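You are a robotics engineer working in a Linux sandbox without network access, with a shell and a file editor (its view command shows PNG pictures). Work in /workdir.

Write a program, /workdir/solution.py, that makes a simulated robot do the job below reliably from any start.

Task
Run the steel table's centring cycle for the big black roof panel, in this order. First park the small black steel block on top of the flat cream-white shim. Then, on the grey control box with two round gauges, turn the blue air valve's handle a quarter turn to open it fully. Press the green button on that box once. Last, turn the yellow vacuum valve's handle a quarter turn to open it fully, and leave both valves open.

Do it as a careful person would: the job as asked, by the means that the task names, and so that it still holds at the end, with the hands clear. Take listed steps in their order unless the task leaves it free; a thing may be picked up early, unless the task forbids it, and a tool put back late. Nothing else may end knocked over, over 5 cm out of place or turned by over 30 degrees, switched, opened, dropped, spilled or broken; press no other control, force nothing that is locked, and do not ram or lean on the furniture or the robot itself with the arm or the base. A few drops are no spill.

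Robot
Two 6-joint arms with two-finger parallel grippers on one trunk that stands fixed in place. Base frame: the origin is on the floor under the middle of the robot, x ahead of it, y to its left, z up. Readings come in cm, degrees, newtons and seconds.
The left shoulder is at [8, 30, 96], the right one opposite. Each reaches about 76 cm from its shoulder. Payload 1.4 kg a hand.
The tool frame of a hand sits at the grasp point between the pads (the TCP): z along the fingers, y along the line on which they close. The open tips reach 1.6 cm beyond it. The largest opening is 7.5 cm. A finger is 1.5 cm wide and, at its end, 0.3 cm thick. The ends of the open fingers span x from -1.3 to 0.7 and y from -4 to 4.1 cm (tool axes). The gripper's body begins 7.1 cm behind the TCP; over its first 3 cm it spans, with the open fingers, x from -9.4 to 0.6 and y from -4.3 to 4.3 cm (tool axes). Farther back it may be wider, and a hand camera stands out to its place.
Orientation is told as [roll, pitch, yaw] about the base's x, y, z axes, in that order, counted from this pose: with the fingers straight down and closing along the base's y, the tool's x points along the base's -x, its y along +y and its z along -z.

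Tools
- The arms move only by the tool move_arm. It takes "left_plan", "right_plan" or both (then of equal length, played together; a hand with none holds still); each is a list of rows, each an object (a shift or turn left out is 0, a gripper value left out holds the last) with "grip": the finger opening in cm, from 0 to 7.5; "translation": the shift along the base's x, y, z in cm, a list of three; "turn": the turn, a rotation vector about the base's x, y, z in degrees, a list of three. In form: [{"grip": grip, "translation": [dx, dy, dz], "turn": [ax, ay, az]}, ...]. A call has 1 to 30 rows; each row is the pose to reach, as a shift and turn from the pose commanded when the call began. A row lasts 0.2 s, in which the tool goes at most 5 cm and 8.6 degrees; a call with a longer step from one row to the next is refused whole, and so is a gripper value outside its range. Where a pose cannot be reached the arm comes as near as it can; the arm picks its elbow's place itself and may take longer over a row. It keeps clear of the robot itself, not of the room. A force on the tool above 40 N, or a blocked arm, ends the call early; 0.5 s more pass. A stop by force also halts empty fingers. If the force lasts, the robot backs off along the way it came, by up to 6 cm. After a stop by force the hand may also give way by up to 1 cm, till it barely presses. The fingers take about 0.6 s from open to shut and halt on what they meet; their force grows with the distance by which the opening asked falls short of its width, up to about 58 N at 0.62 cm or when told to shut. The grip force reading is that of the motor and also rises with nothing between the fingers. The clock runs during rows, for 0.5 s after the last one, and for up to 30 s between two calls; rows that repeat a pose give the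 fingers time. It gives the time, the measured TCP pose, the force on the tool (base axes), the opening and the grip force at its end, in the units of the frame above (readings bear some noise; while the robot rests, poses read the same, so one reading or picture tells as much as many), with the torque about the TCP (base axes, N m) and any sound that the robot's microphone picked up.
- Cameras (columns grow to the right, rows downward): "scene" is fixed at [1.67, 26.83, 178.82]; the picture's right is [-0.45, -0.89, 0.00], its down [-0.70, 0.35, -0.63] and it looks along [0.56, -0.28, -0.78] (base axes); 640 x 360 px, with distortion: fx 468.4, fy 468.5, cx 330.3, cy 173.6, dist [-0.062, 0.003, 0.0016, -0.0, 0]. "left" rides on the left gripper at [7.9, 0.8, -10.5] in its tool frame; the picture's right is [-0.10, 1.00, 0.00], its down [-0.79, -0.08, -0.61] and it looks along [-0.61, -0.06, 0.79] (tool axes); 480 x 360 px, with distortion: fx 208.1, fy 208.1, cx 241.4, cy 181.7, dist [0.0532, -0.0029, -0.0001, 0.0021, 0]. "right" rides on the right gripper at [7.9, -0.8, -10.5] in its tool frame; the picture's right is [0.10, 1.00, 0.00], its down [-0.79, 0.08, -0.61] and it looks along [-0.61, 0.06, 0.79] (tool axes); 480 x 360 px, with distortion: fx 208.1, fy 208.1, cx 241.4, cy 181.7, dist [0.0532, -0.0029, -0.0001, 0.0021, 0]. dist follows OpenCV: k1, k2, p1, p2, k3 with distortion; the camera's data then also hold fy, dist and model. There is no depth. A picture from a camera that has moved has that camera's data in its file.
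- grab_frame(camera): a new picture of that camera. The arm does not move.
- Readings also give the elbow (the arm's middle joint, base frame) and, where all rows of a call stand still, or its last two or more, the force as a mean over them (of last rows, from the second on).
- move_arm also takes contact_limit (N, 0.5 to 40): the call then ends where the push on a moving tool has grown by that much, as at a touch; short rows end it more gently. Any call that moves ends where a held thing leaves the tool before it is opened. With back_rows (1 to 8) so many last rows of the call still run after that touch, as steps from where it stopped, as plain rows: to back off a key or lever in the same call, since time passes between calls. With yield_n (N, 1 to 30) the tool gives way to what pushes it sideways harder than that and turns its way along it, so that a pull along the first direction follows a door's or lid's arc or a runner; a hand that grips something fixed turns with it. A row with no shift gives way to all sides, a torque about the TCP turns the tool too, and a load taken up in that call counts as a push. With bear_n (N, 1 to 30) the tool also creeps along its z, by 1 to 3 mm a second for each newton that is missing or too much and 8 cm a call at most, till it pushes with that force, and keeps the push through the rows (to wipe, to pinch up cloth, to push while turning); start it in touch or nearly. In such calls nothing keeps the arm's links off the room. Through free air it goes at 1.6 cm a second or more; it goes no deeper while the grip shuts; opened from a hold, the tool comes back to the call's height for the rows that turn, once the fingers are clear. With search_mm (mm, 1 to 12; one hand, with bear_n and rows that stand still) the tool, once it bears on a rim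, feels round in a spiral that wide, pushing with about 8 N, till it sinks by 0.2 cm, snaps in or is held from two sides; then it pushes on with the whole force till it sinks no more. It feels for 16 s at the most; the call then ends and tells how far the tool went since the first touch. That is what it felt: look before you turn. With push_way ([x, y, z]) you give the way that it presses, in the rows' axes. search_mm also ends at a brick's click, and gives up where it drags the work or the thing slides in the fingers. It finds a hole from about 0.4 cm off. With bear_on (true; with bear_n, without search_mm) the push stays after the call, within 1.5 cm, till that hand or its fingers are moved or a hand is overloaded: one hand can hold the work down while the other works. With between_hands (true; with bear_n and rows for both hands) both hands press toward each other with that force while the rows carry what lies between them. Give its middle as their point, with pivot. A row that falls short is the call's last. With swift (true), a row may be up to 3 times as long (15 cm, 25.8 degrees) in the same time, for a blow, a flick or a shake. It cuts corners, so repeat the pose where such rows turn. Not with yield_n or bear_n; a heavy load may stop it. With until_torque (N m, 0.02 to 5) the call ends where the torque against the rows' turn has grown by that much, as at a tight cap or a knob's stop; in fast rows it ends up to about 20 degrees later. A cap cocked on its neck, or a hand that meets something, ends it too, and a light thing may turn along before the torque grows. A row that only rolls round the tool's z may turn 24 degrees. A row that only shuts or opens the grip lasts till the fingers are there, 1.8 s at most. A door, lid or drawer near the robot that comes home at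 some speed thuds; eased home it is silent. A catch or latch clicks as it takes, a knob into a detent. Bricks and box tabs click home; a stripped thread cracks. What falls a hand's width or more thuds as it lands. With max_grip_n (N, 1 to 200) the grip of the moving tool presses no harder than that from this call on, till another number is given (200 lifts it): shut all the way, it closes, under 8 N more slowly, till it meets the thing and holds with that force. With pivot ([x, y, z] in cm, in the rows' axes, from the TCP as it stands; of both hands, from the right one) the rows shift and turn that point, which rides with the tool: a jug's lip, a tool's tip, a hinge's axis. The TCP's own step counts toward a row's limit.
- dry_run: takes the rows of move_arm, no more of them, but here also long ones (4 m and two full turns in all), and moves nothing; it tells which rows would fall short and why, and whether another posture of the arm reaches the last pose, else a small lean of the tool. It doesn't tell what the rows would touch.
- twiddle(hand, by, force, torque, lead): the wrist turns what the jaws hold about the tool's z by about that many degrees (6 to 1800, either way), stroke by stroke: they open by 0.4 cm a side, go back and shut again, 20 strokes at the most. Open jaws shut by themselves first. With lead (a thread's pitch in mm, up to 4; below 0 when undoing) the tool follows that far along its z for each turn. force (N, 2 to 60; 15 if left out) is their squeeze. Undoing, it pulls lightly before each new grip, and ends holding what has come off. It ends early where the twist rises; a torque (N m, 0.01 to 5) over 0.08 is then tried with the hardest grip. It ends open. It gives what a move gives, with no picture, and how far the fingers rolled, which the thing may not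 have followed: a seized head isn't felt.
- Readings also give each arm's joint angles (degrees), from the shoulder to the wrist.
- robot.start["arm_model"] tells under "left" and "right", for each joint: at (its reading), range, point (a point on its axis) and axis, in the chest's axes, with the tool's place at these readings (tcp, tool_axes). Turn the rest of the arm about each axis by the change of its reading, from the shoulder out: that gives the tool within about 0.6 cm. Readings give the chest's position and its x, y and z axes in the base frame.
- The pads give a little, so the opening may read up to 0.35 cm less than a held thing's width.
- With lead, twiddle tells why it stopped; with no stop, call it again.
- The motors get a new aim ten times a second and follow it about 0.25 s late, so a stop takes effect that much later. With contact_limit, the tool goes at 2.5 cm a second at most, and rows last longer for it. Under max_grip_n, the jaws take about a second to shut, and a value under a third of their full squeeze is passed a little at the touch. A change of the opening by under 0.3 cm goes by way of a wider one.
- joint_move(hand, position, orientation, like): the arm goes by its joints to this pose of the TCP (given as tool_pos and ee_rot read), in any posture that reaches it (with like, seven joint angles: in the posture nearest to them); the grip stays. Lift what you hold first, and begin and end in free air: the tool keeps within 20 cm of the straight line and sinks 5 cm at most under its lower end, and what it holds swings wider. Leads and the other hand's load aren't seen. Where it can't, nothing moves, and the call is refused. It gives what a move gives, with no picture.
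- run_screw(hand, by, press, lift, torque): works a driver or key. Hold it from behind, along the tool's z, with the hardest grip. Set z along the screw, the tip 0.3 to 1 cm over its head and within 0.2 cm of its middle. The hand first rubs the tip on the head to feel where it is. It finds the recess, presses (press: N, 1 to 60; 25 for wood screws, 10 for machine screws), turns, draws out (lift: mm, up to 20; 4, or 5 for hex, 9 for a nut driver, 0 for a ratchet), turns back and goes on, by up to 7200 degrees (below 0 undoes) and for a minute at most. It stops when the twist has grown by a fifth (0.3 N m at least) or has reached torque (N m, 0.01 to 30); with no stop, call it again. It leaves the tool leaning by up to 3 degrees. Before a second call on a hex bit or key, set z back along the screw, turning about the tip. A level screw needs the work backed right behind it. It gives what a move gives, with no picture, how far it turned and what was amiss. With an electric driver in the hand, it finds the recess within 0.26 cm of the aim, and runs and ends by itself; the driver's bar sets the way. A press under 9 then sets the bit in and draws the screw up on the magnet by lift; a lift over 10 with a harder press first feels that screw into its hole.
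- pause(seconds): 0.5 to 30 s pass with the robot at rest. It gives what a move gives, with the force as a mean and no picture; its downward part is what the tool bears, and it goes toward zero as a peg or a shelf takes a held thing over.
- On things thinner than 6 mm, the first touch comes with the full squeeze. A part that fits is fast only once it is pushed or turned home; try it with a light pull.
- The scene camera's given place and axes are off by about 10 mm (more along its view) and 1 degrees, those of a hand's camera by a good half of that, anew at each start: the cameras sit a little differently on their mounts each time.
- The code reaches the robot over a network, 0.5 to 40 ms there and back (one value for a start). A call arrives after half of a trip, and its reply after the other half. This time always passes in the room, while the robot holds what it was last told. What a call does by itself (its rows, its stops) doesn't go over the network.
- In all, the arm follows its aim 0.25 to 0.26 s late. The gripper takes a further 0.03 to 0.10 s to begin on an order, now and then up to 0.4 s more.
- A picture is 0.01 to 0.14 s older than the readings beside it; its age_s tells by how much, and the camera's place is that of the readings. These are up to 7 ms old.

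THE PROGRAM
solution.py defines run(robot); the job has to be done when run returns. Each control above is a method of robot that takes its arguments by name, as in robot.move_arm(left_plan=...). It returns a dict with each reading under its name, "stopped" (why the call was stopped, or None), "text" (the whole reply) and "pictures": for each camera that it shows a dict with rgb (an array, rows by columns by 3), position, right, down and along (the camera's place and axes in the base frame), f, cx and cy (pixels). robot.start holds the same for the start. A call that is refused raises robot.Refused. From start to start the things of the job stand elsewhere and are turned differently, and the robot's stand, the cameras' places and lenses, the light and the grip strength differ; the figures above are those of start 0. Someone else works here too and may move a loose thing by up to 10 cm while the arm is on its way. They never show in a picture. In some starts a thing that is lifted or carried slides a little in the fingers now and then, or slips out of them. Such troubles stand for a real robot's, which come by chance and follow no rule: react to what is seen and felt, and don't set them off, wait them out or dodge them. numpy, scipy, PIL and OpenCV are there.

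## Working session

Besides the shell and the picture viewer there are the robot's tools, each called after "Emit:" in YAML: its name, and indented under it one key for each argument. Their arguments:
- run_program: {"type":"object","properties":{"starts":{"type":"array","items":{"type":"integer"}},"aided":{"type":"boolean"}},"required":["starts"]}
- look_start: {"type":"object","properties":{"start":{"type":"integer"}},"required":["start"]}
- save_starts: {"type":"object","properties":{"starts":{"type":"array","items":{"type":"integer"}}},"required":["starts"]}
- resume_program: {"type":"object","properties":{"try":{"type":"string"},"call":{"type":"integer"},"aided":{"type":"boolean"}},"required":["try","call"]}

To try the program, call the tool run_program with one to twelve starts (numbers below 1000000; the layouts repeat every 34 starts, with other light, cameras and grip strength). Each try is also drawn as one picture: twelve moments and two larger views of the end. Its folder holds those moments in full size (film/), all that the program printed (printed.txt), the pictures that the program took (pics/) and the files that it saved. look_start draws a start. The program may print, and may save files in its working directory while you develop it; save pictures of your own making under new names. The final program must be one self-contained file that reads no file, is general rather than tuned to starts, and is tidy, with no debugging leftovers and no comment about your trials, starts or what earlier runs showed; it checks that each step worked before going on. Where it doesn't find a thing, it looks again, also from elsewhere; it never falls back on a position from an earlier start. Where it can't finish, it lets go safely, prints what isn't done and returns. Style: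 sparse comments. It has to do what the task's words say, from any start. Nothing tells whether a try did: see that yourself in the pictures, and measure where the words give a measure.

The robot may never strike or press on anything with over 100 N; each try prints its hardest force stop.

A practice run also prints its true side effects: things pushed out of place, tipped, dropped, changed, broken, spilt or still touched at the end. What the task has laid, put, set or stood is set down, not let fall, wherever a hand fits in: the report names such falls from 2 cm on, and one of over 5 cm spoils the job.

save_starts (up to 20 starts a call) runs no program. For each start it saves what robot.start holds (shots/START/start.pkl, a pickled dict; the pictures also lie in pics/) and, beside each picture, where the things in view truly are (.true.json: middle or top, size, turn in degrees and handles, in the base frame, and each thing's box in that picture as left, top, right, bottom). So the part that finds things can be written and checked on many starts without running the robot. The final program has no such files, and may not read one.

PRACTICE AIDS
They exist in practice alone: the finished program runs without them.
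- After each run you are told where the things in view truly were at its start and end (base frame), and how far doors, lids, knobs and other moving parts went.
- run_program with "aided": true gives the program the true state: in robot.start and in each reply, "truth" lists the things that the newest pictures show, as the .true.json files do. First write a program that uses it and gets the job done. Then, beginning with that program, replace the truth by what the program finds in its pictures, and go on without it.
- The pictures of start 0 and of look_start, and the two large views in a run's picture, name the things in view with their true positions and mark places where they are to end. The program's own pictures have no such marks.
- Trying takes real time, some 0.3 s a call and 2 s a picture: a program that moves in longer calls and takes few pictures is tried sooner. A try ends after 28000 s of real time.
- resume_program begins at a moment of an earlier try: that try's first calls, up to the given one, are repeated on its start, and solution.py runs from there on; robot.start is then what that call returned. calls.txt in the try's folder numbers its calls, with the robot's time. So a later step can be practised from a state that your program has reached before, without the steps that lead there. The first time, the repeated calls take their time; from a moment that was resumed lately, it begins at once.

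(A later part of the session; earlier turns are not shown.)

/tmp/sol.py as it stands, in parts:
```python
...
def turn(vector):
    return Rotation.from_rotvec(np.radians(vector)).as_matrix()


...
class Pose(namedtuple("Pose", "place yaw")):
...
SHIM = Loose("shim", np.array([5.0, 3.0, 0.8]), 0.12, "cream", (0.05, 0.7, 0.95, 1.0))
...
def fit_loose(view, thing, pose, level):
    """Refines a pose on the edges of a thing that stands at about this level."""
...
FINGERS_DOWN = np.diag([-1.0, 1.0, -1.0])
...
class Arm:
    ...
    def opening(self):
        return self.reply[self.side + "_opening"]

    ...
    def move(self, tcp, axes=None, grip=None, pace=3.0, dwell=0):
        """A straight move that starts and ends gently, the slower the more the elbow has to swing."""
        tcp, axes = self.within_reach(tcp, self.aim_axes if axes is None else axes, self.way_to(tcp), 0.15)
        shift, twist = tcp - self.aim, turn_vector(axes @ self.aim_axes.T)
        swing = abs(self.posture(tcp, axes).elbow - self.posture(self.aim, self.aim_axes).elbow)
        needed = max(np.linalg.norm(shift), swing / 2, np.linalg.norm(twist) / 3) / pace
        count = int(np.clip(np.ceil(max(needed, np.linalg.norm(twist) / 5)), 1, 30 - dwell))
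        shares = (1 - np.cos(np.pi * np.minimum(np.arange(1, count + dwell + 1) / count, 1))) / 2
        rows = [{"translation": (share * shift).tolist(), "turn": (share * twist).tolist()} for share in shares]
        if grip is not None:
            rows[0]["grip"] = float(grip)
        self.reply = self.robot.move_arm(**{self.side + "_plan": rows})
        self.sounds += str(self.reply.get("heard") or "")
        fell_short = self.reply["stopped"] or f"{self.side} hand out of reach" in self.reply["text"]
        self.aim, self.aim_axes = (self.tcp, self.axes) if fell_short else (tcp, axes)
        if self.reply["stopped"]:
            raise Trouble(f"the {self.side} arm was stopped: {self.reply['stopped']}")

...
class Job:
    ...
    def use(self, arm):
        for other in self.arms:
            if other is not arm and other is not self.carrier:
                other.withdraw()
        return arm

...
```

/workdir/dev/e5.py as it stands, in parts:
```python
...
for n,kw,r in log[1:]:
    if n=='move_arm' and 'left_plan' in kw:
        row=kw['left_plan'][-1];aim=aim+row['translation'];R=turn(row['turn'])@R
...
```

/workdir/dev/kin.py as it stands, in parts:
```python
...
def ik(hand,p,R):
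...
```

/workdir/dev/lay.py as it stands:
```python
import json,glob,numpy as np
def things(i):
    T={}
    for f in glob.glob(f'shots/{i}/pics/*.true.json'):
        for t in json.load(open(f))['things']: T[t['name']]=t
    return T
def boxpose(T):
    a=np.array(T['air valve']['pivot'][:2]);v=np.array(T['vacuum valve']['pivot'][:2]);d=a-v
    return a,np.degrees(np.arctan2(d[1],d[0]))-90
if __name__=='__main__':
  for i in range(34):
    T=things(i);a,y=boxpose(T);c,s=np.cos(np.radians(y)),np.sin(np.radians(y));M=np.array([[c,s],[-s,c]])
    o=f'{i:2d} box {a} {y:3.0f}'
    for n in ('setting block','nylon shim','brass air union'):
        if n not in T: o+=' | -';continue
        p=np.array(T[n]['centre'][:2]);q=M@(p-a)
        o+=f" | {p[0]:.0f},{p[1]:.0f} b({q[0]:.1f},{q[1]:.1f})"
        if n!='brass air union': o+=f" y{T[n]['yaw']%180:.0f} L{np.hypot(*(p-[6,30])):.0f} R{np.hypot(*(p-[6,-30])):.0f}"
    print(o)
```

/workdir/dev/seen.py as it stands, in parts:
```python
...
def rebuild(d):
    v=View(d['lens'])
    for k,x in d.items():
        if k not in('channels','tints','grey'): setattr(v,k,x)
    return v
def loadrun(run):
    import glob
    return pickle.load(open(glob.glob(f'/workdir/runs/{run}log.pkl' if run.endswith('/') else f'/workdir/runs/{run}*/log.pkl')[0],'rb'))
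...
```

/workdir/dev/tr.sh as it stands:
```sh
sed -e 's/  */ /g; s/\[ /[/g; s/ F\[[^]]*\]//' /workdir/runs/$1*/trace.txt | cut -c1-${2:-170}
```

```bash
cd /workdir && for r in 011_start10 011_start13 011_start30; do echo == $r; sh dev/tr.sh $r 200 | grep -v 'TRUTH \(green\|red\|white\|gauge\|air\|vac\|cent\)'; done
```

```text
== 011_start10
 TRUTH setting block ([61.6, -16.0, 91.2], -161.0, 0)
 TRUTH nylon shim ([62.5, 8.7, 90.4], 72.0, 0)
 TRUTH brass air union ([67.0, -11.0, 90.9], 0.0, 0)
 #1 l t2 pos[32.14 29.85 104.72] lag[-0.14 0.15 0.28] rot[-0. -0.5 0.2] sl14.4 o7.51 
 #2 r t4 pos[32.09 -30.11 104.7 ] lag[-0.09 0.11 0.3 ] rot[0.1 -0.6 -0.1] sl14.4 o7.51 
 see 0 box [65.64 27.35 90.1 ] -0.4 lean [-0.8 0.39 -0. ] [-0.78 -1.07] [0.95 0.95 0.8 0.89 0.88 0.85 0.81 0.65 0.77]
 see 1 box [65.62 27.36 90.09] -0.4 lean [-0.81 0.39 0.02] [-0.69 -1.05] [0.95 0.95 0.8 0.89 0.87 0.85 0.81 0.65 0.77]
 see 2 box [65.61 27.37 90.11] -0.4 lean [-0.8 0.37 0.03] [-0.66 -0.88] [0.95 0.96 0.8 0.89 0.87 0.85 0.81 0.65 0.77]
> survey block shim
 #3 r t9 pos[37.99 -0.09 112.38] lag[-0.2 0.31 -0.38] rot[-0.2 0.3 0.6] sl0.8 o7.51 
 see 3 box [65.48 27.91 90.54] -0.5 lean [-2.07 1.4 -0.01] [-1.1 -1.18] [0.91 0.94 0.88 0.92 0.67 0.23 0.63 0.59 0.65]
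 #5 r t14 pos[45.58 -13.1 111.58] lag[0.06 -0.02 0.42] rot[0.3 -0.8 -0.1] sl2.3 o7.51 
 see 4 block [61.81 -16.17 90.21] 15.9 lean [-0.95 1.29 0.03] [] 0.7
 see 5 block [49.74 -16.07 90.65] 89.1 lean [-1.44 2.2 -0.08] [] 0.33
 see 6 block [52.81 11.24 90.47] 0.1 lean [-1.55 2.25 0.1 ] [] 0.34
 see 7 shim [62.6 7.99 90.46] 70.6 lean [-1.44 1.57 -0.02] [] 0.75
 see 8 shim [67.57 -10.82 90.57] 51.0 lean [-2.29 2.26 -0.11] [] 0.25
 see 9 shim [51.57 5.12 90.56] 85.9 lean [-1.47 2.43 -0.06] [] 0.28
< survey None
> plan
< plan right (Hold(foot=array([0.88, 0. , 1.91]), yaw=0, tilt=50), 0, True) clutter [array([1.22, -39.59, 0.9 ])]
> pick right 
 #7 r t36 pos[58.85 -16.9 105.78] lag[0.17 -0.06 -0.78] rot[-0.2 0.5 -0. ] sl6.3 o7.51 
 #8 r t38 pos[58.99 -16.83 100.03] lag[0.03 -0.13 -0.59] rot[-0. 0.3 0. ] sl9.4 o7.51 
 see 10 block [61.74 -15.93 90.55] 18.6 lean [-0.85 2.13 0. ] [] 0.51
 see 11 block [62.3 -15.6 90.21] 15.5 lean [0.39 2.05 -0.04] [] 0.52
 see 12 block [62.16 -15.4 90.69] 31.4 lean [-0.58 2.37 0.03] [] 0.33
 #10 r t47 pos[61.13 -16.11 95.88] lag[0.3 0.27 -0.27] rot[0.2 -0.2 -0. ] sl8.9 o4.98 
 see 13 block [61.84 -15.54 90.51] 16.8 lean [-1.19 2.88 -0.01] [] 0.58
 #12 r t51 pos[61.6 -15.73 92.88] lag[-0.1 0.18 -0.89] rot[-0. 0.6 0.2] sl10.2 o4.98 
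 #13 r t52 pos[61.33 -15.8 92.13] lag[-0.22 0.15 -0.64] rot[0. 0.5 0.2] sl10.8 o4.98 
 TRUTH setting block ([61.6, -16.2, 91.3], -163.0, 0)
 #14 r t54 pos[61.37 -15.79 92.15] lag[-0.26 0.14 -0.66] rot[0. 0.7 0.4] sl10.8 o2.94 
> check_hold right 
 see 14 block [62.2 -15.23 90.47] 26.7 lean [-3.01 2.6 -0.29] [] 0.63
< hold [0.93 0. 1.7 ] -> [0.69 0. 1.76]
< pick Hold(foot=array([0.69, 0. , 1.76]), yaw=0, tilt=50)
> carry right 
 TRUTH setting block ([60.6, -16.4, 92.3], -163.0, 5)
 #16 r t57 pos[60.45 -16.14 93.37] lag[0.92 0.35 2.88] rot[1. -3.9 0.1] sl8.7 o2.94 
 TRUTH setting block ([60.7, -16.4, 93.4], -163.0, 5)
 #17 r t58 pos[60.52 -16.07 94.49] lag[0.85 0.28 2.96] rot[1. -4. 0.1] sl8.2 o2.94 
 TRUTH setting block ([60.7, -16.4, 94.0], -163.0, 5)
 #18 r t59 pos[60.52 -16.12 95.03] lag[0.85 0.33 3.19] rot[1.1 -4.2 0.1] sl7.8 o2.94 
 TRUTH setting block ([62.5, 6.5, 96.1], -139.0, 3)
 #19 r t64 pos[62.06 6.9 97.56] lag[0.48 0.64 1.54] rot[1.7 -2.6 0.7] sl0.5 o2.94 
 TRUTH setting block ([62.4, 6.4, 93.1], -139.0, 1)
 #20 r t66 pos[61.97 6.89 94.63] lag[0.57 0.65 3.27] rot[2.6 -4.1 0.7] sl0.9 o2.94 
 TRUTH setting block ([62.5, 6.6, 95.9], -139.0, 3)
 #21 r t68 pos[62.08 7. 97.31] lag[0.46 0.54 1.62] rot[1.6 -2.5 0.7] sl0.6 o2.94 
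 TRUTH setting block ([62.3, 6.5, 93.2], -139.0, 1)
 #22 r t70 pos[61.96 6.95 94.69] lag[0.58 0.59 3.13] rot[2.6 -4. 0.7] sl1.0 o2.94 
 TRUTH setting block ([62.4, 6.6, 95.4], -139.0, 3)
 #23 r t71 pos[62.04 6.97 96.82] lag[0.5 0.57 1.98] rot[1.9 -2.9 0.6] sl0.6 o2.94 
 TRUTH setting block ([62.3, 6.5, 93.7], -139.0, 1)
 #24 r t73 pos[61.89 6.93 95.23] lag[0.65 0.61 2.84] rot[2.5 -3.9 0.6] sl0.9 o2.94 
> check_hold right 
 see 15 block [62.64 7.65 93.53] 40.6 lean [-3.55 4.26 -0.01] [] 0.76
< hold [0.69 0. 1.76] -> [0.61 0. 1.86]
 see 16 shim [63.97 10.88 90.45] 78.3 lean [-4.49 2.59 0.01] [] 0.61
 TRUTH setting block ([54.5, -0.7, 94.3], -148.0, 2)
 #26 r t81 pos[54.19 -0.28 95.64] lag[0.81 0.37 2.67] rot[2.6 -3.7 -0.2] sl9.3 o2.94 
> check_hold right 
 see 17 block [54.94 0.22 93.96] 30.2 lean [0.6 3.93 0.06] [] 0.49
< hold [0.61 0. 1.86] -> [0.66 0. 1.78]
> set_down right 
 TRUTH setting block ([54.5, -0.6, 93.1], -149.0, 1)
 #28 r t84 pos[54.38 -0.41 94.33] lag[0.86 0.31 1.2 ] rot[2.2 -2.5 -0.5] sl10.4 o2.94 
 TRUTH setting block ([54.5, -0.6, 92.0], -149.0, 0)
 #29 r t86 pos[54.35 -0.4 93.2 ] lag[0.89 0.3 1.15] rot[2. -2.7 -0.3] sl10.8 o2.94 
 TRUTH setting block ([54.6, -0.6, 91.3], -149.0, 0)
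 #30 r t88 pos[54.35 -0.38 92.3 ] lag[0.08 -0.09 -1.04] rot[-0.7 0.8 -0.2] sl11.0 o2.94 
 TRUTH setting block ([54.6, -0.6, 91.2], -149.0, 0)
 #31 r t90 pos[54.37 -0.39 92.34] lag[0.06 -0.08 -0.68] rot[-0.7 0.7 -0.2] sl10.8 o4.95 
 #32 r t91 pos[54.33 -0.43 94.98] lag[0.1 -0.04 1.18] rot[0.5 -0.9 -0. ] sl9.1 o4.95 
 #33 r t93 pos[53.06 -1.2 98.93] lag[-0.37 -0.25 0.23] rot[-0.2 0.2 -0.1] sl9.5 o7.47 
< set_down None
< carry False
> plan
! plan the block or the shim is out of reach
> recover
 #34 r t96 pos[52.77 -1.38 104.24] lag[-0.08 -0.07 0.76] rot[0.3 -0.5 -0.1] sl6.2 o7.47 
< recover None
 #35 r t99 pos[32.28 -29.95 105.1 ] lag[-0.28 -0.05 -0.1 ] rot[0.1 0.4 0.2] sl15.1 o7.47 
== 011_start13
 TRUTH setting block ([66.5, -16.0, 91.2], 0.0, 0)
 TRUTH nylon shim ([68.5, -6.6, 90.4], 145.0, 0)
 TRUTH brass air union ([67.0, -20.3, 90.9], 0.0, 0)
 #1 l t2 pos[32.07 29.88 104.6 ] lag[-0.07 0.12 0.4 ] rot[0.2 -0.6 0.2] sl14.4 o7.51 
 #2 r t4 pos[32.04 -29.94 104.46] lag[-0.04 -0.06 0.54] rot[0.1 -0.8 -0.4] sl14.4 o7.5 
 see 0 box [66.8 28.72 90.37] -0.5 lean [0.69 -0.25 0. ] [-0.26 0.36] [0.94 0.92 0.85 0.82 0.44 0.65 0.95 0.95 0.96]
 see 1 box [66.79 28.74 90.35] -0.5 lean [0.71 -0.24 0. ] [-0.34 0.34] [0.94 0.92 0.85 0.82 0.44 0.65 0.95 0.95 0.96]
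 see 2 box [66.8 28.72 90.37] -0.5 lean [0.69 -0.25 0.02] [-0.33 0.39] [0.94 0.92 0.85 0.83 0.44 0.65 0.95 0.95 0.96]
> survey block shim
 #3 r t9 pos[37.8 0.04 112.16] lag[-0.09 0.27 -0.16] rot[-0. 0.3 0.8] sl0.8 o7.5 
 see 3 box [65.75 27.93 90.2 ] -0.5 lean [0.19 0.95 -1.11] [1.22 0.15] [0.94 0.92 0.88 0.83 0.81 0.41 0.57 0.69 0.78]
 #5 r t15 pos[45.74 -12.98 112.12] lag[0.15 -0.09 -0.12] rot[-0.1 0.1 -0.2] sl1.4 o7.5 
 see 4 block [67.08 -16.95 90.05] -1.1 lean [-0.43 0.29 -1. ] [] 0.65
 see 5 block [50.19 -15.3 90. ] 89.0 lean [0.31 1.49 -1.05] [] 0.29
 see 6 block [50.49 -12.7 90.13] 102.7 lean [0.15 1.11 -1.13] [] 0.25
 see 7 shim [68.93 -7.53 89.98] 145.7 lean [0.01 0.71 -1.13] [] 0.87
 see 8 shim [68.92 -20.4 89.82] 140.2 lean [0.93 -1.11 -1.12] [] 0.25
 see 9 shim [52.77 5.87 90.23] 185.0 lean [0.12 2.34 -1.19] [] 0.3
< survey None
> plan
< plan right (Hold(foot=array([0.88, 0. , 1.91]), yaw=0, tilt=50), 0, True) clutter [array([1.34, -48.77, 0.9 ])]
> pick right 
 #7 r t37 pos[63.88 -16.63 105.36] lag[0.3 -0.26 -0.36] rot[-0.1 0.1 -0.6] sl1.1 o7.5 
 #8 r t40 pos[64.17 -16.62 98.27] lag[0.01 -0.27 0.83] rot[0.3 -1.2 -0.6] sl4.1 o7.5 
 see 10 block [67.28 -16.1 90.03] -0.9 lean [0.62 0.5 -1.11] [] 0.68
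 #10 r t46 pos[66. -16.06 95.52] lag[0.38 -0.03 -0.09] rot[0.1 -0.4 -0.4] sl3.5 o5.03 
 see 11 block [67.37 -15.92 89.98] -0.3 lean [0.89 -0.21 -1.11] [] 0.6
 #12 r t49 pos[66.66 -15.83 95.84] lag[0.14 -0.19 -0.41] rot[-0.1 0.5 -0.4] sl3.1 o5.03 
 #13 r t51 pos[66.58 -15.97 92.53] lag[-0.01 -0.22 -1.03] rot[-0.3 0.8 -0.4] sl4.5 o5.03 
 #14 r t52 pos[66.5 -16.02 91.84] lag[0.07 -0.17 -0.84] rot[-0.2 0.6 -0.3] sl4.6 o5.03 
 #15 r t54 pos[66.5 -16.01 91.81] lag[0.07 -0.18 -0.81] rot[-0.3 0.6 -0.4] sl4.6 o2.98 
> check_hold right 
 see 12 block [66.74 -16.09 90.2 ] -6.5 lean [2.98 2.57 -0.98] [] 0.66
< hold [0.86 0. 1.79] -> [1.04 -0. 1.26]
< pick Hold(foot=array([1.04, -0. , 1.26]), yaw=0, tilt=50)
> carry right 
 TRUTH setting block ([65.6, -16.3, 93.5], 0.0, 4)
 #17 r t57 pos[65.59 -16.15 94.2 ] lag[0.91 0.14 1.71] rot[0.8 -3.2 -0.1] sl3.2 o2.98 
 TRUTH setting block ([65.6, -16.3, 94.3], 0.0, 3)
 #18 r t58 pos[65.67 -16.21 95.01] lag[0.83 0.2 1.63] rot[0.7 -3. -0.1] sl2.9 o2.98 
 TRUTH setting block ([68.7, -8.3, 94.8], 14.0, 2)
 #19 r t60 pos[68.67 -8. 95.5 ] lag[0.65 0.57 1.72] rot[1. -3.3 0.6] sl0.7 o2.98 
> check_hold right 
 see 13 block [69.47 -8.61 95.49] 5.0 lean [2.5 -0.01 -0.91] [] 0.3
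< hold [1.04 -0. 1.26] -> [-0.38 -0. 0.51]
 see 14 shim [69.09 -5.88 90.26] 141.0 lean [1.83 1.07 -1.18] [] 0.73
> set_down right 
 TRUTH setting block ([68.6, -7.0, 94.0], 15.0, 2)
 #21 r t65 pos[68.58 -6.67 94.88] lag[0.55 0.44 2.34] rot[1.2 -3.3 -0.2] sl0.4 o2.98 
 TRUTH setting block ([68.4, -6.3, 94.6], 15.0, 2)
 #22 r t66 pos[68.32 -6.02 95.35] lag[0.7 0.43 1.87] rot[1.3 -3.1 -0.6] sl0.3 o2.98 
 TRUTH setting block ([69.0, -6.1, 92.2], 15.0, 4)
 TRUTH nylon shim ([69.0, -6.4, 90.4], 145.0, 0)
 #23 r t71 pos[68.89 -5.79 92.9 ] lag[0.28 0.19 0.74] rot[0.5 -1.5 -0.7] sl1.4 o2.98 
 TRUTH setting block ([69.1, -6.0, 92.2], 15.0, 6)
 TRUTH nylon shim ([69.2, -6.4, 90.4], 145.0, 0)
 #24 r t73 pos[69.02 -5.75 92.91] lag[-0.26 -0.09 -0.18] rot[-0.2 0.3 -0.5] sl2.1 o2.98 
 TRUTH setting block ([69.0, -6.1, 92.3], 15.0, 9)
 TRUTH nylon shim ([69.2, -6.4, 90.4], 145.0, 1)
 #25 r t75 pos[68.88 -5.84 92.95] lag[-0.67 -0.28 -1.13] rot[-0.9 2.2 -0.5] sl2.9 o2.98 
 TRUTH setting block ([69.0, -6.1, 92.5], 15.0, 10)
 TRUTH nylon shim ([69.2, -6.4, 90.4], 145.0, 0)
 #26 r t77 pos[68.79 -5.91 93.1 ] lag[-0.99 -0.39 -2.23] rot[-1.4 3.7 -0.3] sl3.6 o2.98 
 TRUTH setting block ([68.9, -6.2, 92.9], 14.0, 12)
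 #27 r t78 pos[68.72 -5.93 93.43] lag[-1.23 -0.49 -3.62] rot[-2. 5.1 -0.4] sl4.2 o2.98 
 TRUTH setting block ([68.8, -6.2, 93.2], 14.0, 13)
 #28 r t80 pos[68.64 -5.95 93.62] lag[-1.4 -0.57 -5.01] rot[-2.4 5.9 -0.3] sl4.7 o2.98 
 TRUTH setting block ([69.1, -6.1, 92.2], 15.0, 6)
 TRUTH nylon shim ([69.2, -6.4, 90.4], 144.0, 0)
 #29 r t86 pos[69.04 -5.9 92.77] lag[-0.57 -0.13 -2.6 ] rot[-1.3 3.3 0.1] sl1.9 o2.98 
 TRUTH setting block ([69.1, -6.0, 92.0], 15.0, 0)
 TRUTH nylon shim ([69.3, -6.4, 90.4], 144.0, 0)
 #30 r t87 pos[68.91 -5.89 92.45] lag[-0.44 -0.14 -1.88] rot[-1. 2.5 0.1] sl1.8 o4.98 
 #31 r t89 pos[68.02 -6.25 94.83] lag[0.05 0.12 0.24] rot[0.1 -0. 0.1] sl0.9 o4.98 
 #32 r t90 pos[66.86 -6.59 97.36] lag[-0.33 0.09 0.71] rot[0.1 -0.1 -0. ] sl1.2 o7.48 
< set_down None
< carry True
> miss_on_shim right
 see 15 block [69.35 -5.73 91.02] 14.9 lean [-0.19 2.06 -1.1 ] [] 0.45
 see 16 block [73.61 -4.3 89.31] 103.5 lean [0.31 0.69 -1.16] [] 0.49
 see 17 block [65.66 10.92 90.19] -16.0 lean [0.64 0.87 -1.03] [] 0.22
 see 18 block [69.89 9.76 90.34] 170.1 lean [-0.04 1.18 -1.14] [] 0.19
 see 19 shim [69.8 -5.79 90.13] 140.1 lean [1.71 1.32 -1.11] [] 0.67
< miss 4.87 [-2.52 -4.07 -0.95]
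> plan
! plan the block or the shim is out of reach
> recover
 #34 r t101 pos[63.52 -7.85 103.53] lag[-0.19 0.11 1.47] rot[0.5 -1.2 -0.2] sl1.0 o7.48 
< recover None
 #35 r t104 pos[32.31 -30. 105.05] lag[-0.31 0. -0.05] rot[0.1 0.3 -0.1] sl14.6 o7.48 
== 011_start30
 TRUTH setting block ([65.6, 0.1, 91.2], 176.0, 0)
 TRUTH nylon shim ([57.5, 0.4, 90.4], -97.0, 0)
 TRUTH brass air union ([63.3, -8.0, 90.9], 0.0, 0)
 #1 l t2 pos[32.09 29.98 104.54] lag[-0.09 0.02 0.46] rot[-0.1 -0.7 0.2] sl14.4 o7.51 
 #2 r t4 pos[32.17 -30.03 104.97] lag[-0.17 0.03 0.03] rot[0.1 -0.2 -0.2] sl14.4 o7.51 
 see 0 box [66.87 23.46 89.28] 0.0 lean [0.25 0.47 0.06] [0.64 0.53] [0.92 0.92 0.84 0.92 0.7 0.67 0.84 0.89 0.78]
 see 1 box [66.86 23.45 89.28] 0.0 lean [0.24 0.47 0.05] [0.68 0.55] [0.92 0.92 0.84 0.92 0.7 0.67 0.84 0.89 0.78]
 see 2 box [66.94 23.47 89.23] 0.0 lean [0.25 0.43 0.06] [0.64 0.55] [0.92 0.92 0.84 0.92 0.69 0.67 0.84 0.91 0.8 ]
> survey block shim
 #3 r t9 pos[39.49 -1.51 112.1 ] lag[-0.24 0.11 -0.1 ] rot[-0.3 0.6 0.7] sl0.8 o7.51 
 see 3 box [65.29 25.27 91.24] -0.3 lean [-1.27 5.68 -0.65] [-10.29 -0.71] [0.34 0.37 0.35 0.27 0.12 0.2 0.24 0.28 0.33]
 #5 r t14 pos[40.11 -0.99 117.78] lag[-1.49 -0.96 -0.78] rot[-2.5 3.2 0.7] sl0.3 o7.51 
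 see 4 box [66.99 24.24 90.49] 0.1 lean [-3.97 3.74 -2.63] [-3.01 -1.12] [0.43 0.25 0.35 0.36 0.07 0.07 0.36 0.21 0.14]
 #7 r t19 pos[39.4 -1.31 109.44] lag[-0.04 -0. 0.56] rot[0.5 -0.6 0.4] sl2.3 o7.51 
 see 5 box [64.95 24.13 90.98] -0.2 lean [-1.94 7.07 -1. ] [-7.84 -2.77] [0.32 0.5 0.3 0.27 0.48 0.38 0.21 0.21 0.24]
 #9 r t24 pos[46.82 -16.15 112.05] lag[0.06 -0.12 -0.05] rot[0.1 0.3 -0.4] sl1.3 o7.51 
 see 6 block [68.16 0.78 90.61] 8.6 lean [-3.63 1.35 0.48] [] 0.56
 see 7 block [52.83 -17.57 90.31] 89.2 lean [-0.31 0.09 0.51] [] 0.27
 see 8 block [52.68 -13.42 90.28] 72.4 lean [0.81 1.43 -0.34] [] 0.22
 see 9 shim [74.56 -3.12 90.25] 25.9 lean [1.28 -5.41 0.08] [] 0.28
 #11 r t40 pos[32.11 -30.01 105. ] lag[-0.11 0.01 0. ] rot[0.2 -0.3 -0.1] sl14.4 o7.51 
 see 10 box [66.87 23.55 89.23] 0.0 lean [0.3 0.47 0.06] [0.55 0.49] [0.91 0.92 0.84 0.92 0.7 0.66 0.85 0.89 0.8 ]
 see 11 box [66.9 23.53 89.22] 0.0 lean [0.29 0.45 0.06] [0.53 0.53] [0.91 0.91 0.84 0.92 0.7 0.67 0.85 0.89 0.8 ]
 see 12 box [66.88 23.49 89.23] 0.0 lean [0.27 0.46 0.06] [0.55 0.51] [0.92 0.91 0.84 0.92 0.7 0.67 0.84 0.89 0.79]
 see 13 shim [58.88 0.37 89.2 ] 82.6 lean [0.28 0.48 0.06] [] 0.83
 see 14 shim [64.86 -9.52 89.22] 111.1 lean [0.29 0.49 0.06] [] 0.23
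< survey None
> plan
! plan the block or the shim is out of reach
> recover
< recover None
```

```bash
cd /workdir && cat dev/seen.py dev/kin.py; python3 dev/seen.py 011_start10:14,15,16 011_start13:12,13,14,15,16,19
```

```text
import sys;sys.path[:0]=['/workdir/dev']
from load import *
import sol
def rebuild(d):
    v=View(d['lens'])
    for k,x in d.items():
        if k not in('channels','tints','grey'): setattr(v,k,x)
    return v
def loadrun(run):
    import glob
    return pickle.load(open(glob.glob(f'/workdir/runs/{run}log.pkl' if run.endswith('/') else f'/workdir/runs/{run}*/log.pkl')[0],'rb'))
def show(e,text='',out=320):
    name,call,d,a,k,r=e;v=rebuild(d);f=Sighting(Pose(*r[0]),*r[1:])
    if name=='fit_box':
        im=(255*(v.lens['rgb'][...,::-1]/255.)**.6).astype(np.uint8).copy()
        for p,c in box_parts(*f.angles):
            u=v.project(f.pose.outer(p),f.lean)
            for q in outline(u)[0]@u: cv2.circle(im,(int(q[0]*8),int(q[1]*8)),4,(0,0,255),-1,shift=3)
        im=cv2.resize(im[:360,60:420],(out,out));cv2.putText(im,text,(2,12),0,.42,(0,255,255));return im
    return crop(v,BLOCK if a[0]=='block' else SHIM,[f],out=out,text=f'{text} {a[0]} {f.support:.2f}')
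if __name__=='__main__':
    ims=[]
    for spec in sys.argv[1:]:
        run,ks=spec.split(':');L,S=loadrun(run)
        ims+=[show(S[int(k)],f'{run[:3]}/{k}') for k in ks.split(',')]
    sheet(ims,6)
import numpy as np
from scipy.spatial.transform import Rotation as Rot
SIDE={'left':1,'right':-1}
def rot(axis,deg): return Rot.from_rotvec(np.array(axis,float)*np.radians(deg)).as_matrix()
R0=np.diag([-1.,1,-1])
def orient(az,tilt,roll=0):
    return rot([0,0,1],az)@rot([0,1,0],-tilt)@R0@rot([0,0,1],roll)
def ik(hand,p,R):
    s=SIDE[hand]
    W=p-16.63*R[:,2]-4.4*R[:,0]
    d=W-np.array([6,30*s,96.])
    a=np.arctan2(d[1],d[0]);Rl=rot([0,0,1],-np.degrees(a))@R
    z=Rl[:,2];yaw=np.arcsin(np.clip(z[1],-1,1));pitch=np.arctan2(-z[2],z[0])
    r=np.hypot(d[0],d[1])-2-7.4*np.cos(pitch);h=d[2]+7.4*np.sin(pitch)
    D=np.hypot(r,h);L1,L2=26.4,25.224
    c=(D*D-L1*L1-L2*L2)/(2*L1*L2)
    bend=np.arccos(np.clip(c,-1,1))
    q2=np.arctan2(r,h)-np.arctan2(L2*np.sin(bend),L1+L2*np.cos(bend))
    q4=np.degrees(bend)+13.76;q2=np.degrees(q2)
    q5=np.degrees(pitch)-q2-(q4-90)
    x0=np.array([-np.sin(pitch),0,-np.cos(pitch)]);y0=np.cross(z,x0)
    roll=np.degrees(np.arctan2(Rl[:,0]@y0,Rl[:,0]@x0))
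    return np.array([-s*np.degrees(a),q2,0,q4,q5,90+s*np.degrees(yaw),-s*roll]),L1+L2-D
if __name__=='__main__':
    import pickle
    np.set_printoptions(precision=1,suppress=True)
    for i in (0,28):
        s=pickle.load(open(f'shots/{i}/start.pkl','rb'))
        for h in SIDE:
            R=Rot.from_euler('xyz',s[h+'_ee_rot'],degrees=True).as_matrix()@R0
            print(ik(h,np.array(s[h+'_tool_pos']),R),s[h+'_joint angles'])
    for z in (92,99,102):
      print('z',z)
      for th in (0,15,25,30,35,40,45,50,55):
        row=[]
        for D in (0,15,30,45,60,75,90,105):
            best=0;lo=0
            for r in np.arange(20,80,.25):
                q,m=ik('right',np.array([6+r,-30,z]),orient(D,th))
                if m>0.8 and abs(q[4])<85 and abs(q[6])<114: best=r;lo=lo or r
            row.append(f'{lo:4.0f}-{best:4.1f}')
        print(th,' '.join(row))
```

View /workdir/v/a.png

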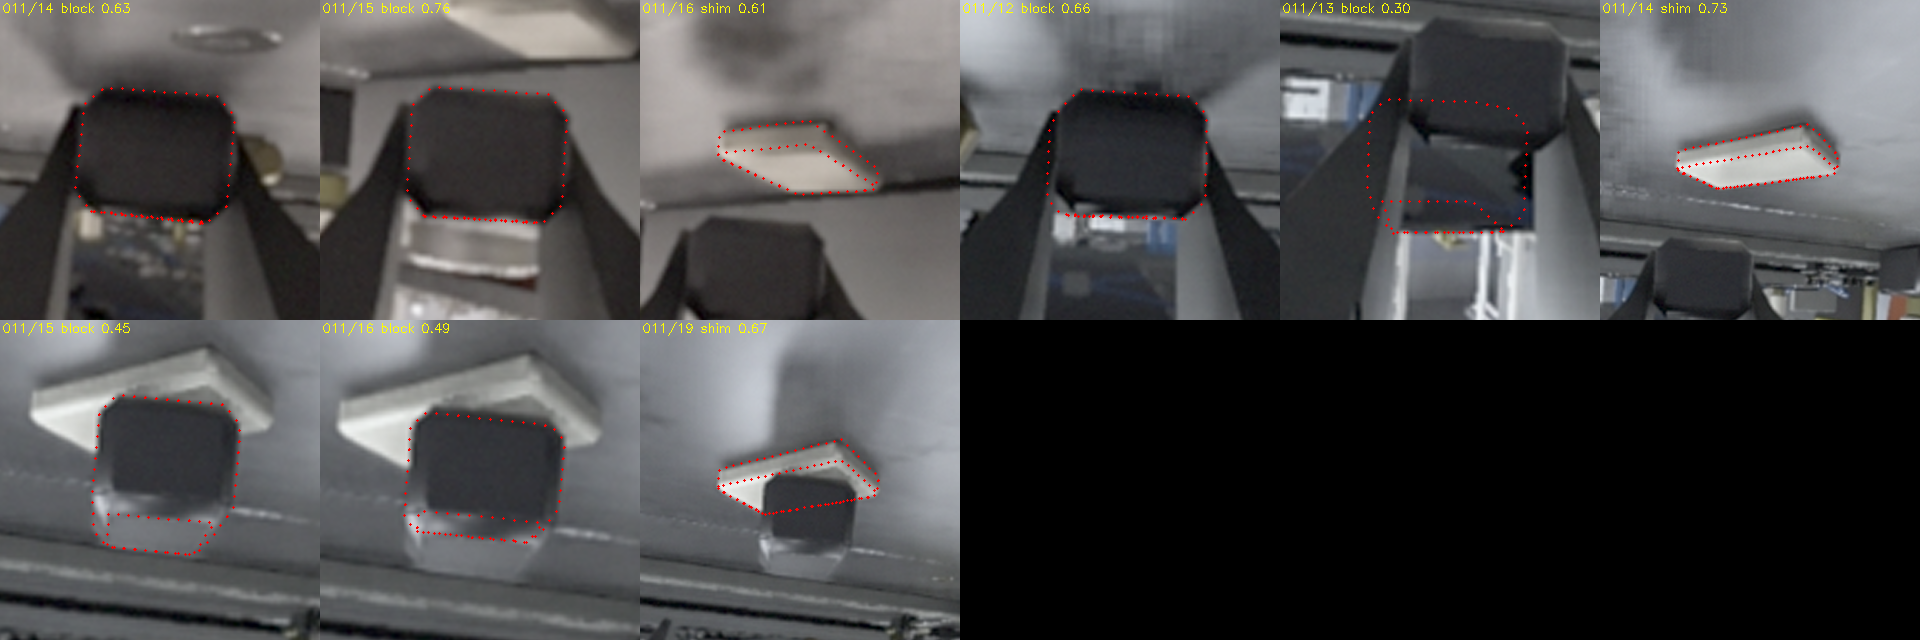

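```bash
cd /workdir && cat dev/t_scene.py dev/load.py; time OMP_NUM_THREADS=1 python3 dev/t_scene.py 2>&1 | tail -60 | cut -c1-200
```

```text
import sys;sys.path[:0]=['dev']
from load import *
from lay import *
ims=[]
for i in range(34):
    s=pickle.load(open(f'shots/{i}/start.pkl','rb'));v=View(s['pictures']['scene']);T=things(i);a,y=boxpose(T);tb=Pose(np.r_[a,90],y)
    f=find_box(v);v.lean=f.lean;v.lean_doubt=.2;t=time.time();o=f'{i}'
    for th,n in ((BLOCK,'setting block'),(SHIM,'nylon shim')):
        fs=search_table(v,th,f.pose)
        e=[f.pose.inner(g.pose.place)-tb.inner(np.r_[T[n]['centre'][:2],90]) for g in fs]
        o+=f" | {e[0]} {wrapped(fs[0].pose.yaw-T[n]['yaw'],180):.0f} "+' '.join(f"{g.support:.2f}{'*'*int(span(d)<2)}" for g,d in zip(fs,e))
        if th is BLOCK: ims.append(crop(v,th,fs[:1],text=str(i),out=200))
    print(o,round(time.time()-t,1))
sheet(ims,9)
import glob,os
def load(pattern='/workdir/src/[a-z]_*.py'):
    code=''.join(open(f).read() for f in sorted(glob.glob(pattern)))
    open('/tmp/sol.py','w').write(code)
    import sys;sys.path.insert(0,'/tmp')
load()
from sol import *
import pickle,time,sys
np.set_printoptions(precision=2,suppress=True,linewidth=200,legacy='1.25')
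def crop(v,thing,fits,centre=None,half=None,out=240,text=''):
    uv=v.project(fits[0].pose.outer(corners(thing)),fits[0].lean) if centre is None else centre
    c=uv.mean(0);half=half or max(20,np.ptp(uv,axis=0).max())
    k=out/2/half;M=np.array([[k,0,out/2-k*c[0]],[0,k,out/2-k*c[1]]])
    im=cv2.warpAffine((255*(v.lens['rgb'][...,::-1]/255.)**.6).astype(np.uint8),M,(out,out),flags=cv2.INTER_CUBIC)
    for f in fits:
        u=[v.project(f.pose.outer(c),f.lean) for c in (corners(thing),layers(thing)[3 if thing is BLOCK else 2])];u=np.vstack([outline(a)[0]@a for a in u])
        for p in u@M[:,:2].T+M[:,2]: cv2.circle(im,(int(p[0]*8),int(p[1]*8)),8,(0,0,255),-1,shift=3)
    cv2.putText(im,text,(2,12),0,.42,(0,255,255))
    return im
def sheet(ims,cols=8,out='/workdir/v/a.png'):
    ims=list(ims)
    while len(ims)%cols: ims.append(ims[0]*0)
    cv2.imwrite(out,np.vstack([np.hstack(ims[k:k+cols]) for k in range(0,len(ims),cols)]))
Still running in the background as job /tmp/bash_jobs.1000/9937b030b54a (pid 3410).
```

```bash
tail -34 /tmp/bash_jobs.1000/9937b030b54a/stdout | sed 's/  */ /g' | cut -c1-150; cat /tmp/bash_jobs.1000/9937b030b54a/stderr
```

```text
0 | [ 0.12 0.17 -0.17] -6 0.76* 0.45 0.44 | [ 0.21 0.01 -0.21] -0 0.89* 0.27 0.23 18.7
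1 | [12.74 25.87 -0.22] 38 0.38 0.32 0.31 | [ 0.42 -0.94 0.77] -1 0.68* 0.34 13.1
2 | [ 7.21 11.81 -0.22] -16 0.32 0.31 0.30 | [ 0.65 -0.92 0.84] -2 0.37* 0.29 12.0
3 | [ 0.13 -0.11 -0.16] -1 0.63* 0.39 0.33 | [-0.13 -0.33 -0.45] 1 0.78* 0.32 0.32 19.7
4 | [-0.05 0.31 -0.14] -7 0.39* 0.26 0.22 | [0.34 0.25 0.78] 1 0.66* 0.22 17.0
5 | [ 0.01 -0.4 -0.22] 2 0.73* 0.49 0.33 | [ 0.11 -0.62 -0.51] -1 0.58* 0.32 17.8
6 | [-4.75 -1.66 -0.28] -49 0.36 0.24 0.23 | [0.47 0.05 0.49] 2 0.81* 0.25 13.1
7 | [ 0.04 0.81 -0.08] 2 0.34* 0.32 0.28 | [ 0.26 -0.16 0.39] 1 0.79* 11.3
8 | [ 0.05 0.09 -0.14] -1 0.63* 0.36 0.31 | [-0.11 -0.46 0.47] -1 0.70* 0.28 12.0
9 | [14.57 25.24 0.25] 17 0.41 0.30 0.21 | [ 0.37 -0.63 0.97] 1 0.73* 0.29 11.6
10 | [0.07 0.31 0. ] -2 0.70* 0.37 0.35 | [-0.16 -0.81 0.58] -2 0.69* 0.30 0.21 15.4
11 | [0.11 0.01 0. ] 4 0.74* 0.51 0.38 | [ 0.31 -0.48 -0.66] -0 0.65* 0.24 0.24 18.6
12 | [-5.45 -6.52 -0.1 ] 27 0.31 0.29 0.25 | [ 0.44 -0.35 0.88] 5 0.54* 0.28 11.2
13 | [ 0.08 -0.39 -0.28] -1 0.63* 0.27 0.23 | [-0.11 -0.99 -0.73] -1 0.80* 0.32 0.28 17.9
14 | [-0.01 -0.05 -0.08] -1 0.55* 0.28 0.26 | [0.36 0.25 0.38] -0 0.85* 0.22 15.5
15 | [ 0.06 -0.13 0.1 ] 1 0.79* 0.51 0.44 | [ 0.36 -0.35 -0.52] 0 0.83* 0.27 0.26 17.4
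16 | [ 0.26 -0.49 -0.46] -2 0.70* 0.54 0.45 | [ 0.39 -0.78 -0.55] 0 0.78* 0.36 0.35 13.8
17 | [ 0.01 -0.43 -0.2 ] -2 0.75* 0.41 0.35 | [ 0.05 -0.07 0.15] -0 0.51* 0.22 16.3
18 | [-0.1 -0.13 -0.35] 1 0.52* 0.28 0.24 | [0.37 0.29 0.49] 0 0.72* 0.25 17.6
19 | [-0.21 -0.04 -0.31] -4 0.63* 0.28 0.28 | [0.23 0.07 0.28] -0 0.82* 0.25 12.7
20 | [0.19 0.33 0.23] -1 0.39* 0.29 0.26 | [0.37 0.15 0.28] 1 0.88* 0.24 0.17 14.2
21 | [-0.44 -0.24 -0.33] 1 0.69* 0.31 0.26 | [ 0.57 -0.13 0.53] 2 0.73* 0.23 13.7
22 | [ 0.18 0.01 -0.02] 3 0.75* 0.42 0.31 | [ 0.05 -0.2 -0.09] -0 0.80* 0.35 0.30 17.6
23 | [ 0.08 -0.53 -0.5 ] -1 0.71* 0.36 0.35 | [ 0.04 -0.64 -0.63] -1 0.78* 0.33 16.3
24 | [20.03 26.67 0.64] -36 0.35 0.35 0.23 | [ 0.23 -0.29 0.32] -1 0.82* 0.22 10.2
25 | [ 0.14 -0.17 -0.2 ] -0 0.65* 0.48 0.30 | [0.09 0.06 0.18] 1 0.82* 0.25 16.0
26 | [-0.06 -0.24 -0.12] 2 0.70* 0.26 0.25 | [-0.22 -0.73 -0.73] 0 0.78* 0.30 0.27 17.0
27 | [-17.9 -4.65 -0.19] -80 0.32 0.27 0.27 | [ 0.34 -0.24 0.48] -0 0.82* 11.5
28 | [-0.03 -0.18 -0.26] -1 0.51* 0.34 0.32 | [0.12 0.02 0.05] 0 0.91* 0.32 0.29 16.7
29 | [16.96 21.98 -0.15] 20 0.36 0.31 0.31 | [-0.09 -0.5 0.62] 2 0.53* 0.31 0.18 13.2
30 | [ 0.11 -0. 0.3 ] -0 0.69* 0.35 0.28 | [-0.1 -0.13 -0.27] -0 0.83* 0.28 0.23 18.5
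31 | [ 0.16 -0.64 -0.49] 3 0.69* 0.52 0.27 | [ 0.28 -1.04 -0.8 ] -0 0.84* 0.34 0.30 18.8
32 | [ 12.51 -12.09 -0.12] 2 0.27 0.27 0.25 | [-0.16 -0.03 -0.26] -0 0.89* 0.26 0.24 17.7
33 | [ 0.14 0.2 -0.16] 4 0.61* 0.42 -0.00 | [-0.02 -0.57 -0.58] -0 0.87* 0.34 0.29 17.9

real	9m44.720s
user	9m26.544s
sys	0m0.573s
```

View /workdir/v/a.png

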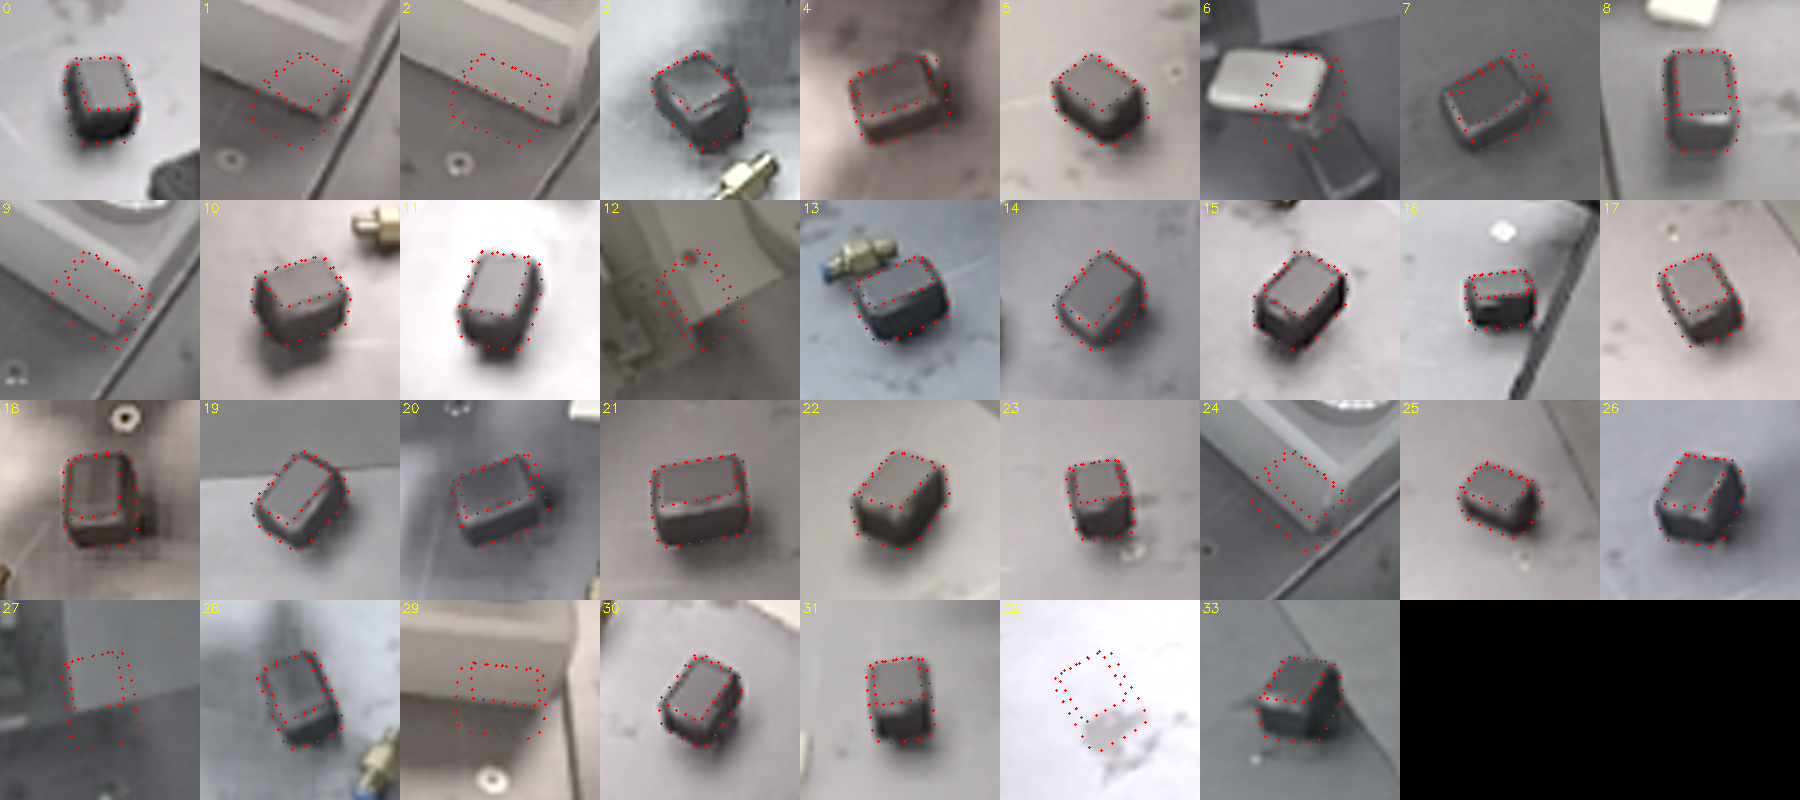

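```bash
cd /workdir && cat > dev/t_j.py <<'E'
import sys;sys.path[:0]=['/workdir/dev']
from seen import *
import kin,glob,re
rows=[]
for run in sorted(glob.glob('runs/011*')):
    L,S=loadrun(run[5:]+'/')
    aim={}
    for side in('left','right'):
        r=L[0][2];aim[side]=[np.array(r[side+'_tool_pos']),Rotation.from_euler('xyz',r[side+'_ee_rot'],degrees=True).as_matrix()@FINGERS_DOWN]
    last={s:np.array(L[0][2][s+'_joint angles']) for s in aim}
    for n,(name,kw,r) in enumerate(L):
        if name!='move_arm':continue
        side='left' if 'left_plan' in kw else 'right';row=kw[side+'_plan'][-1]
        aim[side]=[aim[side][0]+row['translation'],turn(row['turn'])@aim[side][1]]
        now=[np.array(r[side+'_tool_pos']),Rotation.from_euler('xyz',r[side+'_ee_rot'],degrees=True).as_matrix()@FINGERS_DOWN]
        if 'hand out of reach' in r['text'] or r['stopped']: aim[side]=now;continue
        qa,sl=kin.ik(side,*aim[side]);qn,_=kin.ik(side,*now);q=np.array(r[side+'_joint angles'])
        held=2.3<r[side+'_opening']<4.4
        rows.append((run[9:],n,side,held,sl,qa-qn,q-last[side],len(kw[side+'_plan']),qn-q));last[side]=q
pickle.dump(rows,open('/tmp/rows.pkl','wb'))
for run,n,side,held,sl,lag,dq,k,e in rows:
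    if (run=='start10' and 11<n<31) or (run=='start13' and 16<n<25): print(run[5:],n,int(held),f'{sl:.1f}',k,'lag',lag[[0,1,3,4,5,6]].round(1),'dq',dq[[0,1,3,4,5,6]].round(1))
import matplotlib;matplotlib.use('Agg');import matplotlib.pyplot as plt
fig,ax=plt.subplots(2,3,figsize=(13,7))
for a,j in zip(ax.flat,(0,1,3,4,5,6)):
    for h,c in((0,'b'),(1,'r')):
        R=[r for r in rows if r[3]==h and r[1]<45]
        a.plot([np.arcsinh(r[6][j]) for r in R],[r[5][j] for r in R],c+'.');a.set_title(f'joint {j}');a.grid(True)
plt.tight_layout();plt.savefig('v/b.png',dpi=80)
L,S=loadrun('011_start10');name,call,d,a,k,r=S[16];v=rebuild(d)
print(v.lean,v.eye,v.pivot)
for hd,ld in((.4,1.2),(2,1.2),(2,4)):
  for yaw in (72,78):
    v.height_doubt,v.lean_doubt=hd,ld
    f=fit_loose(v,SHIM,Pose(np.array([62.8,9.6,90.9]) if yaw==72 else r[0][0],yaw),90.5);print(hd,ld,f)
E
python3 dev/t_j.py 2>&1 | sed 's/  */ /g'
```

```text
10 12 0 10.2 7 lag [ 0.1 0.8 0.4 -0.6 -0.1 0. ] dq [ 0.2 2.2 4.2 -7.5 -0.2 0. ]
10 13 0 10.8 3 lag [ 0.2 0.3 0.7 -0.5 -0.1 0.1] dq [ 0. 0. 1.7 -1.7 0. 0. ]
10 14 1 10.8 4 lag [ 0.1 0.3 0.5 -0.2 -0.4 -0. ] dq [ 0.1 0. 0.1 -0.3 0.2 0. ]
10 16 1 8.7 6 lag [ 0.1 -1.6 -1.6 -0.8 0. 0.1] dq [-0.2 -0.3 -5.8 11. 0. 0. ]
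10 17 1 8.2 4 lag [ 0.1 -1.7 -1.5 -0.9 -0. 0. ] dq [ 0.1 -0.2 -2.2 2.6 0. 0. ]
10 18 1 7.8 2 lag [ 0.1 -1.8 -1.8 -0.8 0. 0.1] dq [-0.1 -0.1 -1.2 1.6 -0.1 0. ]
10 19 1 0.5 21 lag [ 0.1 0.2 -1.7 -1.5 -0.5 -0.3] dq [ 18.1 26.8 -47.3 11.9 -5.2 -3.2]
10 20 1 1.0 8 lag [ 0.1 -1.8 -0.6 -2.4 -0.5 -0.3] dq [ 0. 0.7 4.3 -3.1 0. 0. ]
10 21 1 0.6 7 lag [ 0.1 0. -1.6 -1.3 -0.6 -0.3] dq [ 0. -0.6 -3.9 2.5 -0.1 0. ]
10 22 1 1.0 7 lag [ 0. -1.8 -0.3 -2.6 -0.6 -0.3] dq [ 0. 0.5 3.9 -2.5 0.1 0. ]
10 23 1 0.6 6 lag [ 0.1 -0.4 -1.2 -1.7 -0.5 -0.3] dq [ 0. -0.4 -3.2 2.3 -0.1 0. ]
10 24 1 0.9 5 lag [ 0. -1.4 -0.5 -2.7 -0.5 -0.3] dq [ 0.1 0.3 2.2 -1.3 0. 0. ]
10 26 1 9.3 21 lag [-0.2 -1.7 -0.5 -2.4 -0.1 0.2] dq [ 0. -29.5 48.9 -16.9 8.5 4.7]
10 28 1 10.4 8 lag [-0.3 -0.3 -0. -2.9 -0.1 0.6] dq [-0.3 0.1 3.6 -5.1 0. 0.7]
10 29 1 10.8 3 lag [-0.3 -0.3 0.1 -3.2 -0.1 0.2] dq [ 0.1 0.8 1.4 -2. 0. 0.3]
10 30 1 11.0 11 lag [-0.1 1.3 -0.2 -0.1 0.2 -0.1] dq [-0.1 0.7 0.8 -1.3 -0.4 0.1]
13 17 1 3.2 7 lag [-0.1 -0.6 -0.9 -1.8 0.1 -0. ] dq [ 0.1 0.1 -7.7 11.1 0. 0. ]
13 18 1 2.9 3 lag [ 0. -0.5 -1.1 -1.6 0.1 -0. ] dq [-0.1 0. -1.8 1.6 0. 0. ]
13 19 1 0.7 9 lag [ 0.2 -0.8 -0. -2.6 -0.2 -0.4] dq [ 4.8 13. -21.5 2.1 -6.9 -5.7]
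13 21 1 0.4 5 lag [ 0.3 -1.1 -0.9 -1.6 0.5 0.2] dq [ 1.2 1.7 -2.1 0.3 0.3 0.1]
13 22 1 0.3 4 lag [ 0.3 0.1 -2.3 -1.2 0.7 0.4] dq [ 0.6 0.4 -1.7 1.2 0.3 0.1]
13 23 1 1.4 20 lag [ 0.2 -0.5 0.4 -1.4 0.8 0.4] dq [ 0.2 -2.4 11.7 -11.3 0.7 0.1]
13 24 1 2.1 8 lag [ 0.1 -0.7 1.5 -0.5 0.6 0.3] dq [ 0. -2.2 5.5 -5.3 0. 0. ]
Traceback (most recent call last):
 File "/workdir/dev/t_j.py", line 23, in <module>
 import matplotlib;matplotlib.use('Agg');import matplotlib.pyplot as plt
 ^^^^^^^^^^^^^^^^^
ModuleNotFoundError: No module named 'matplotlib'
```

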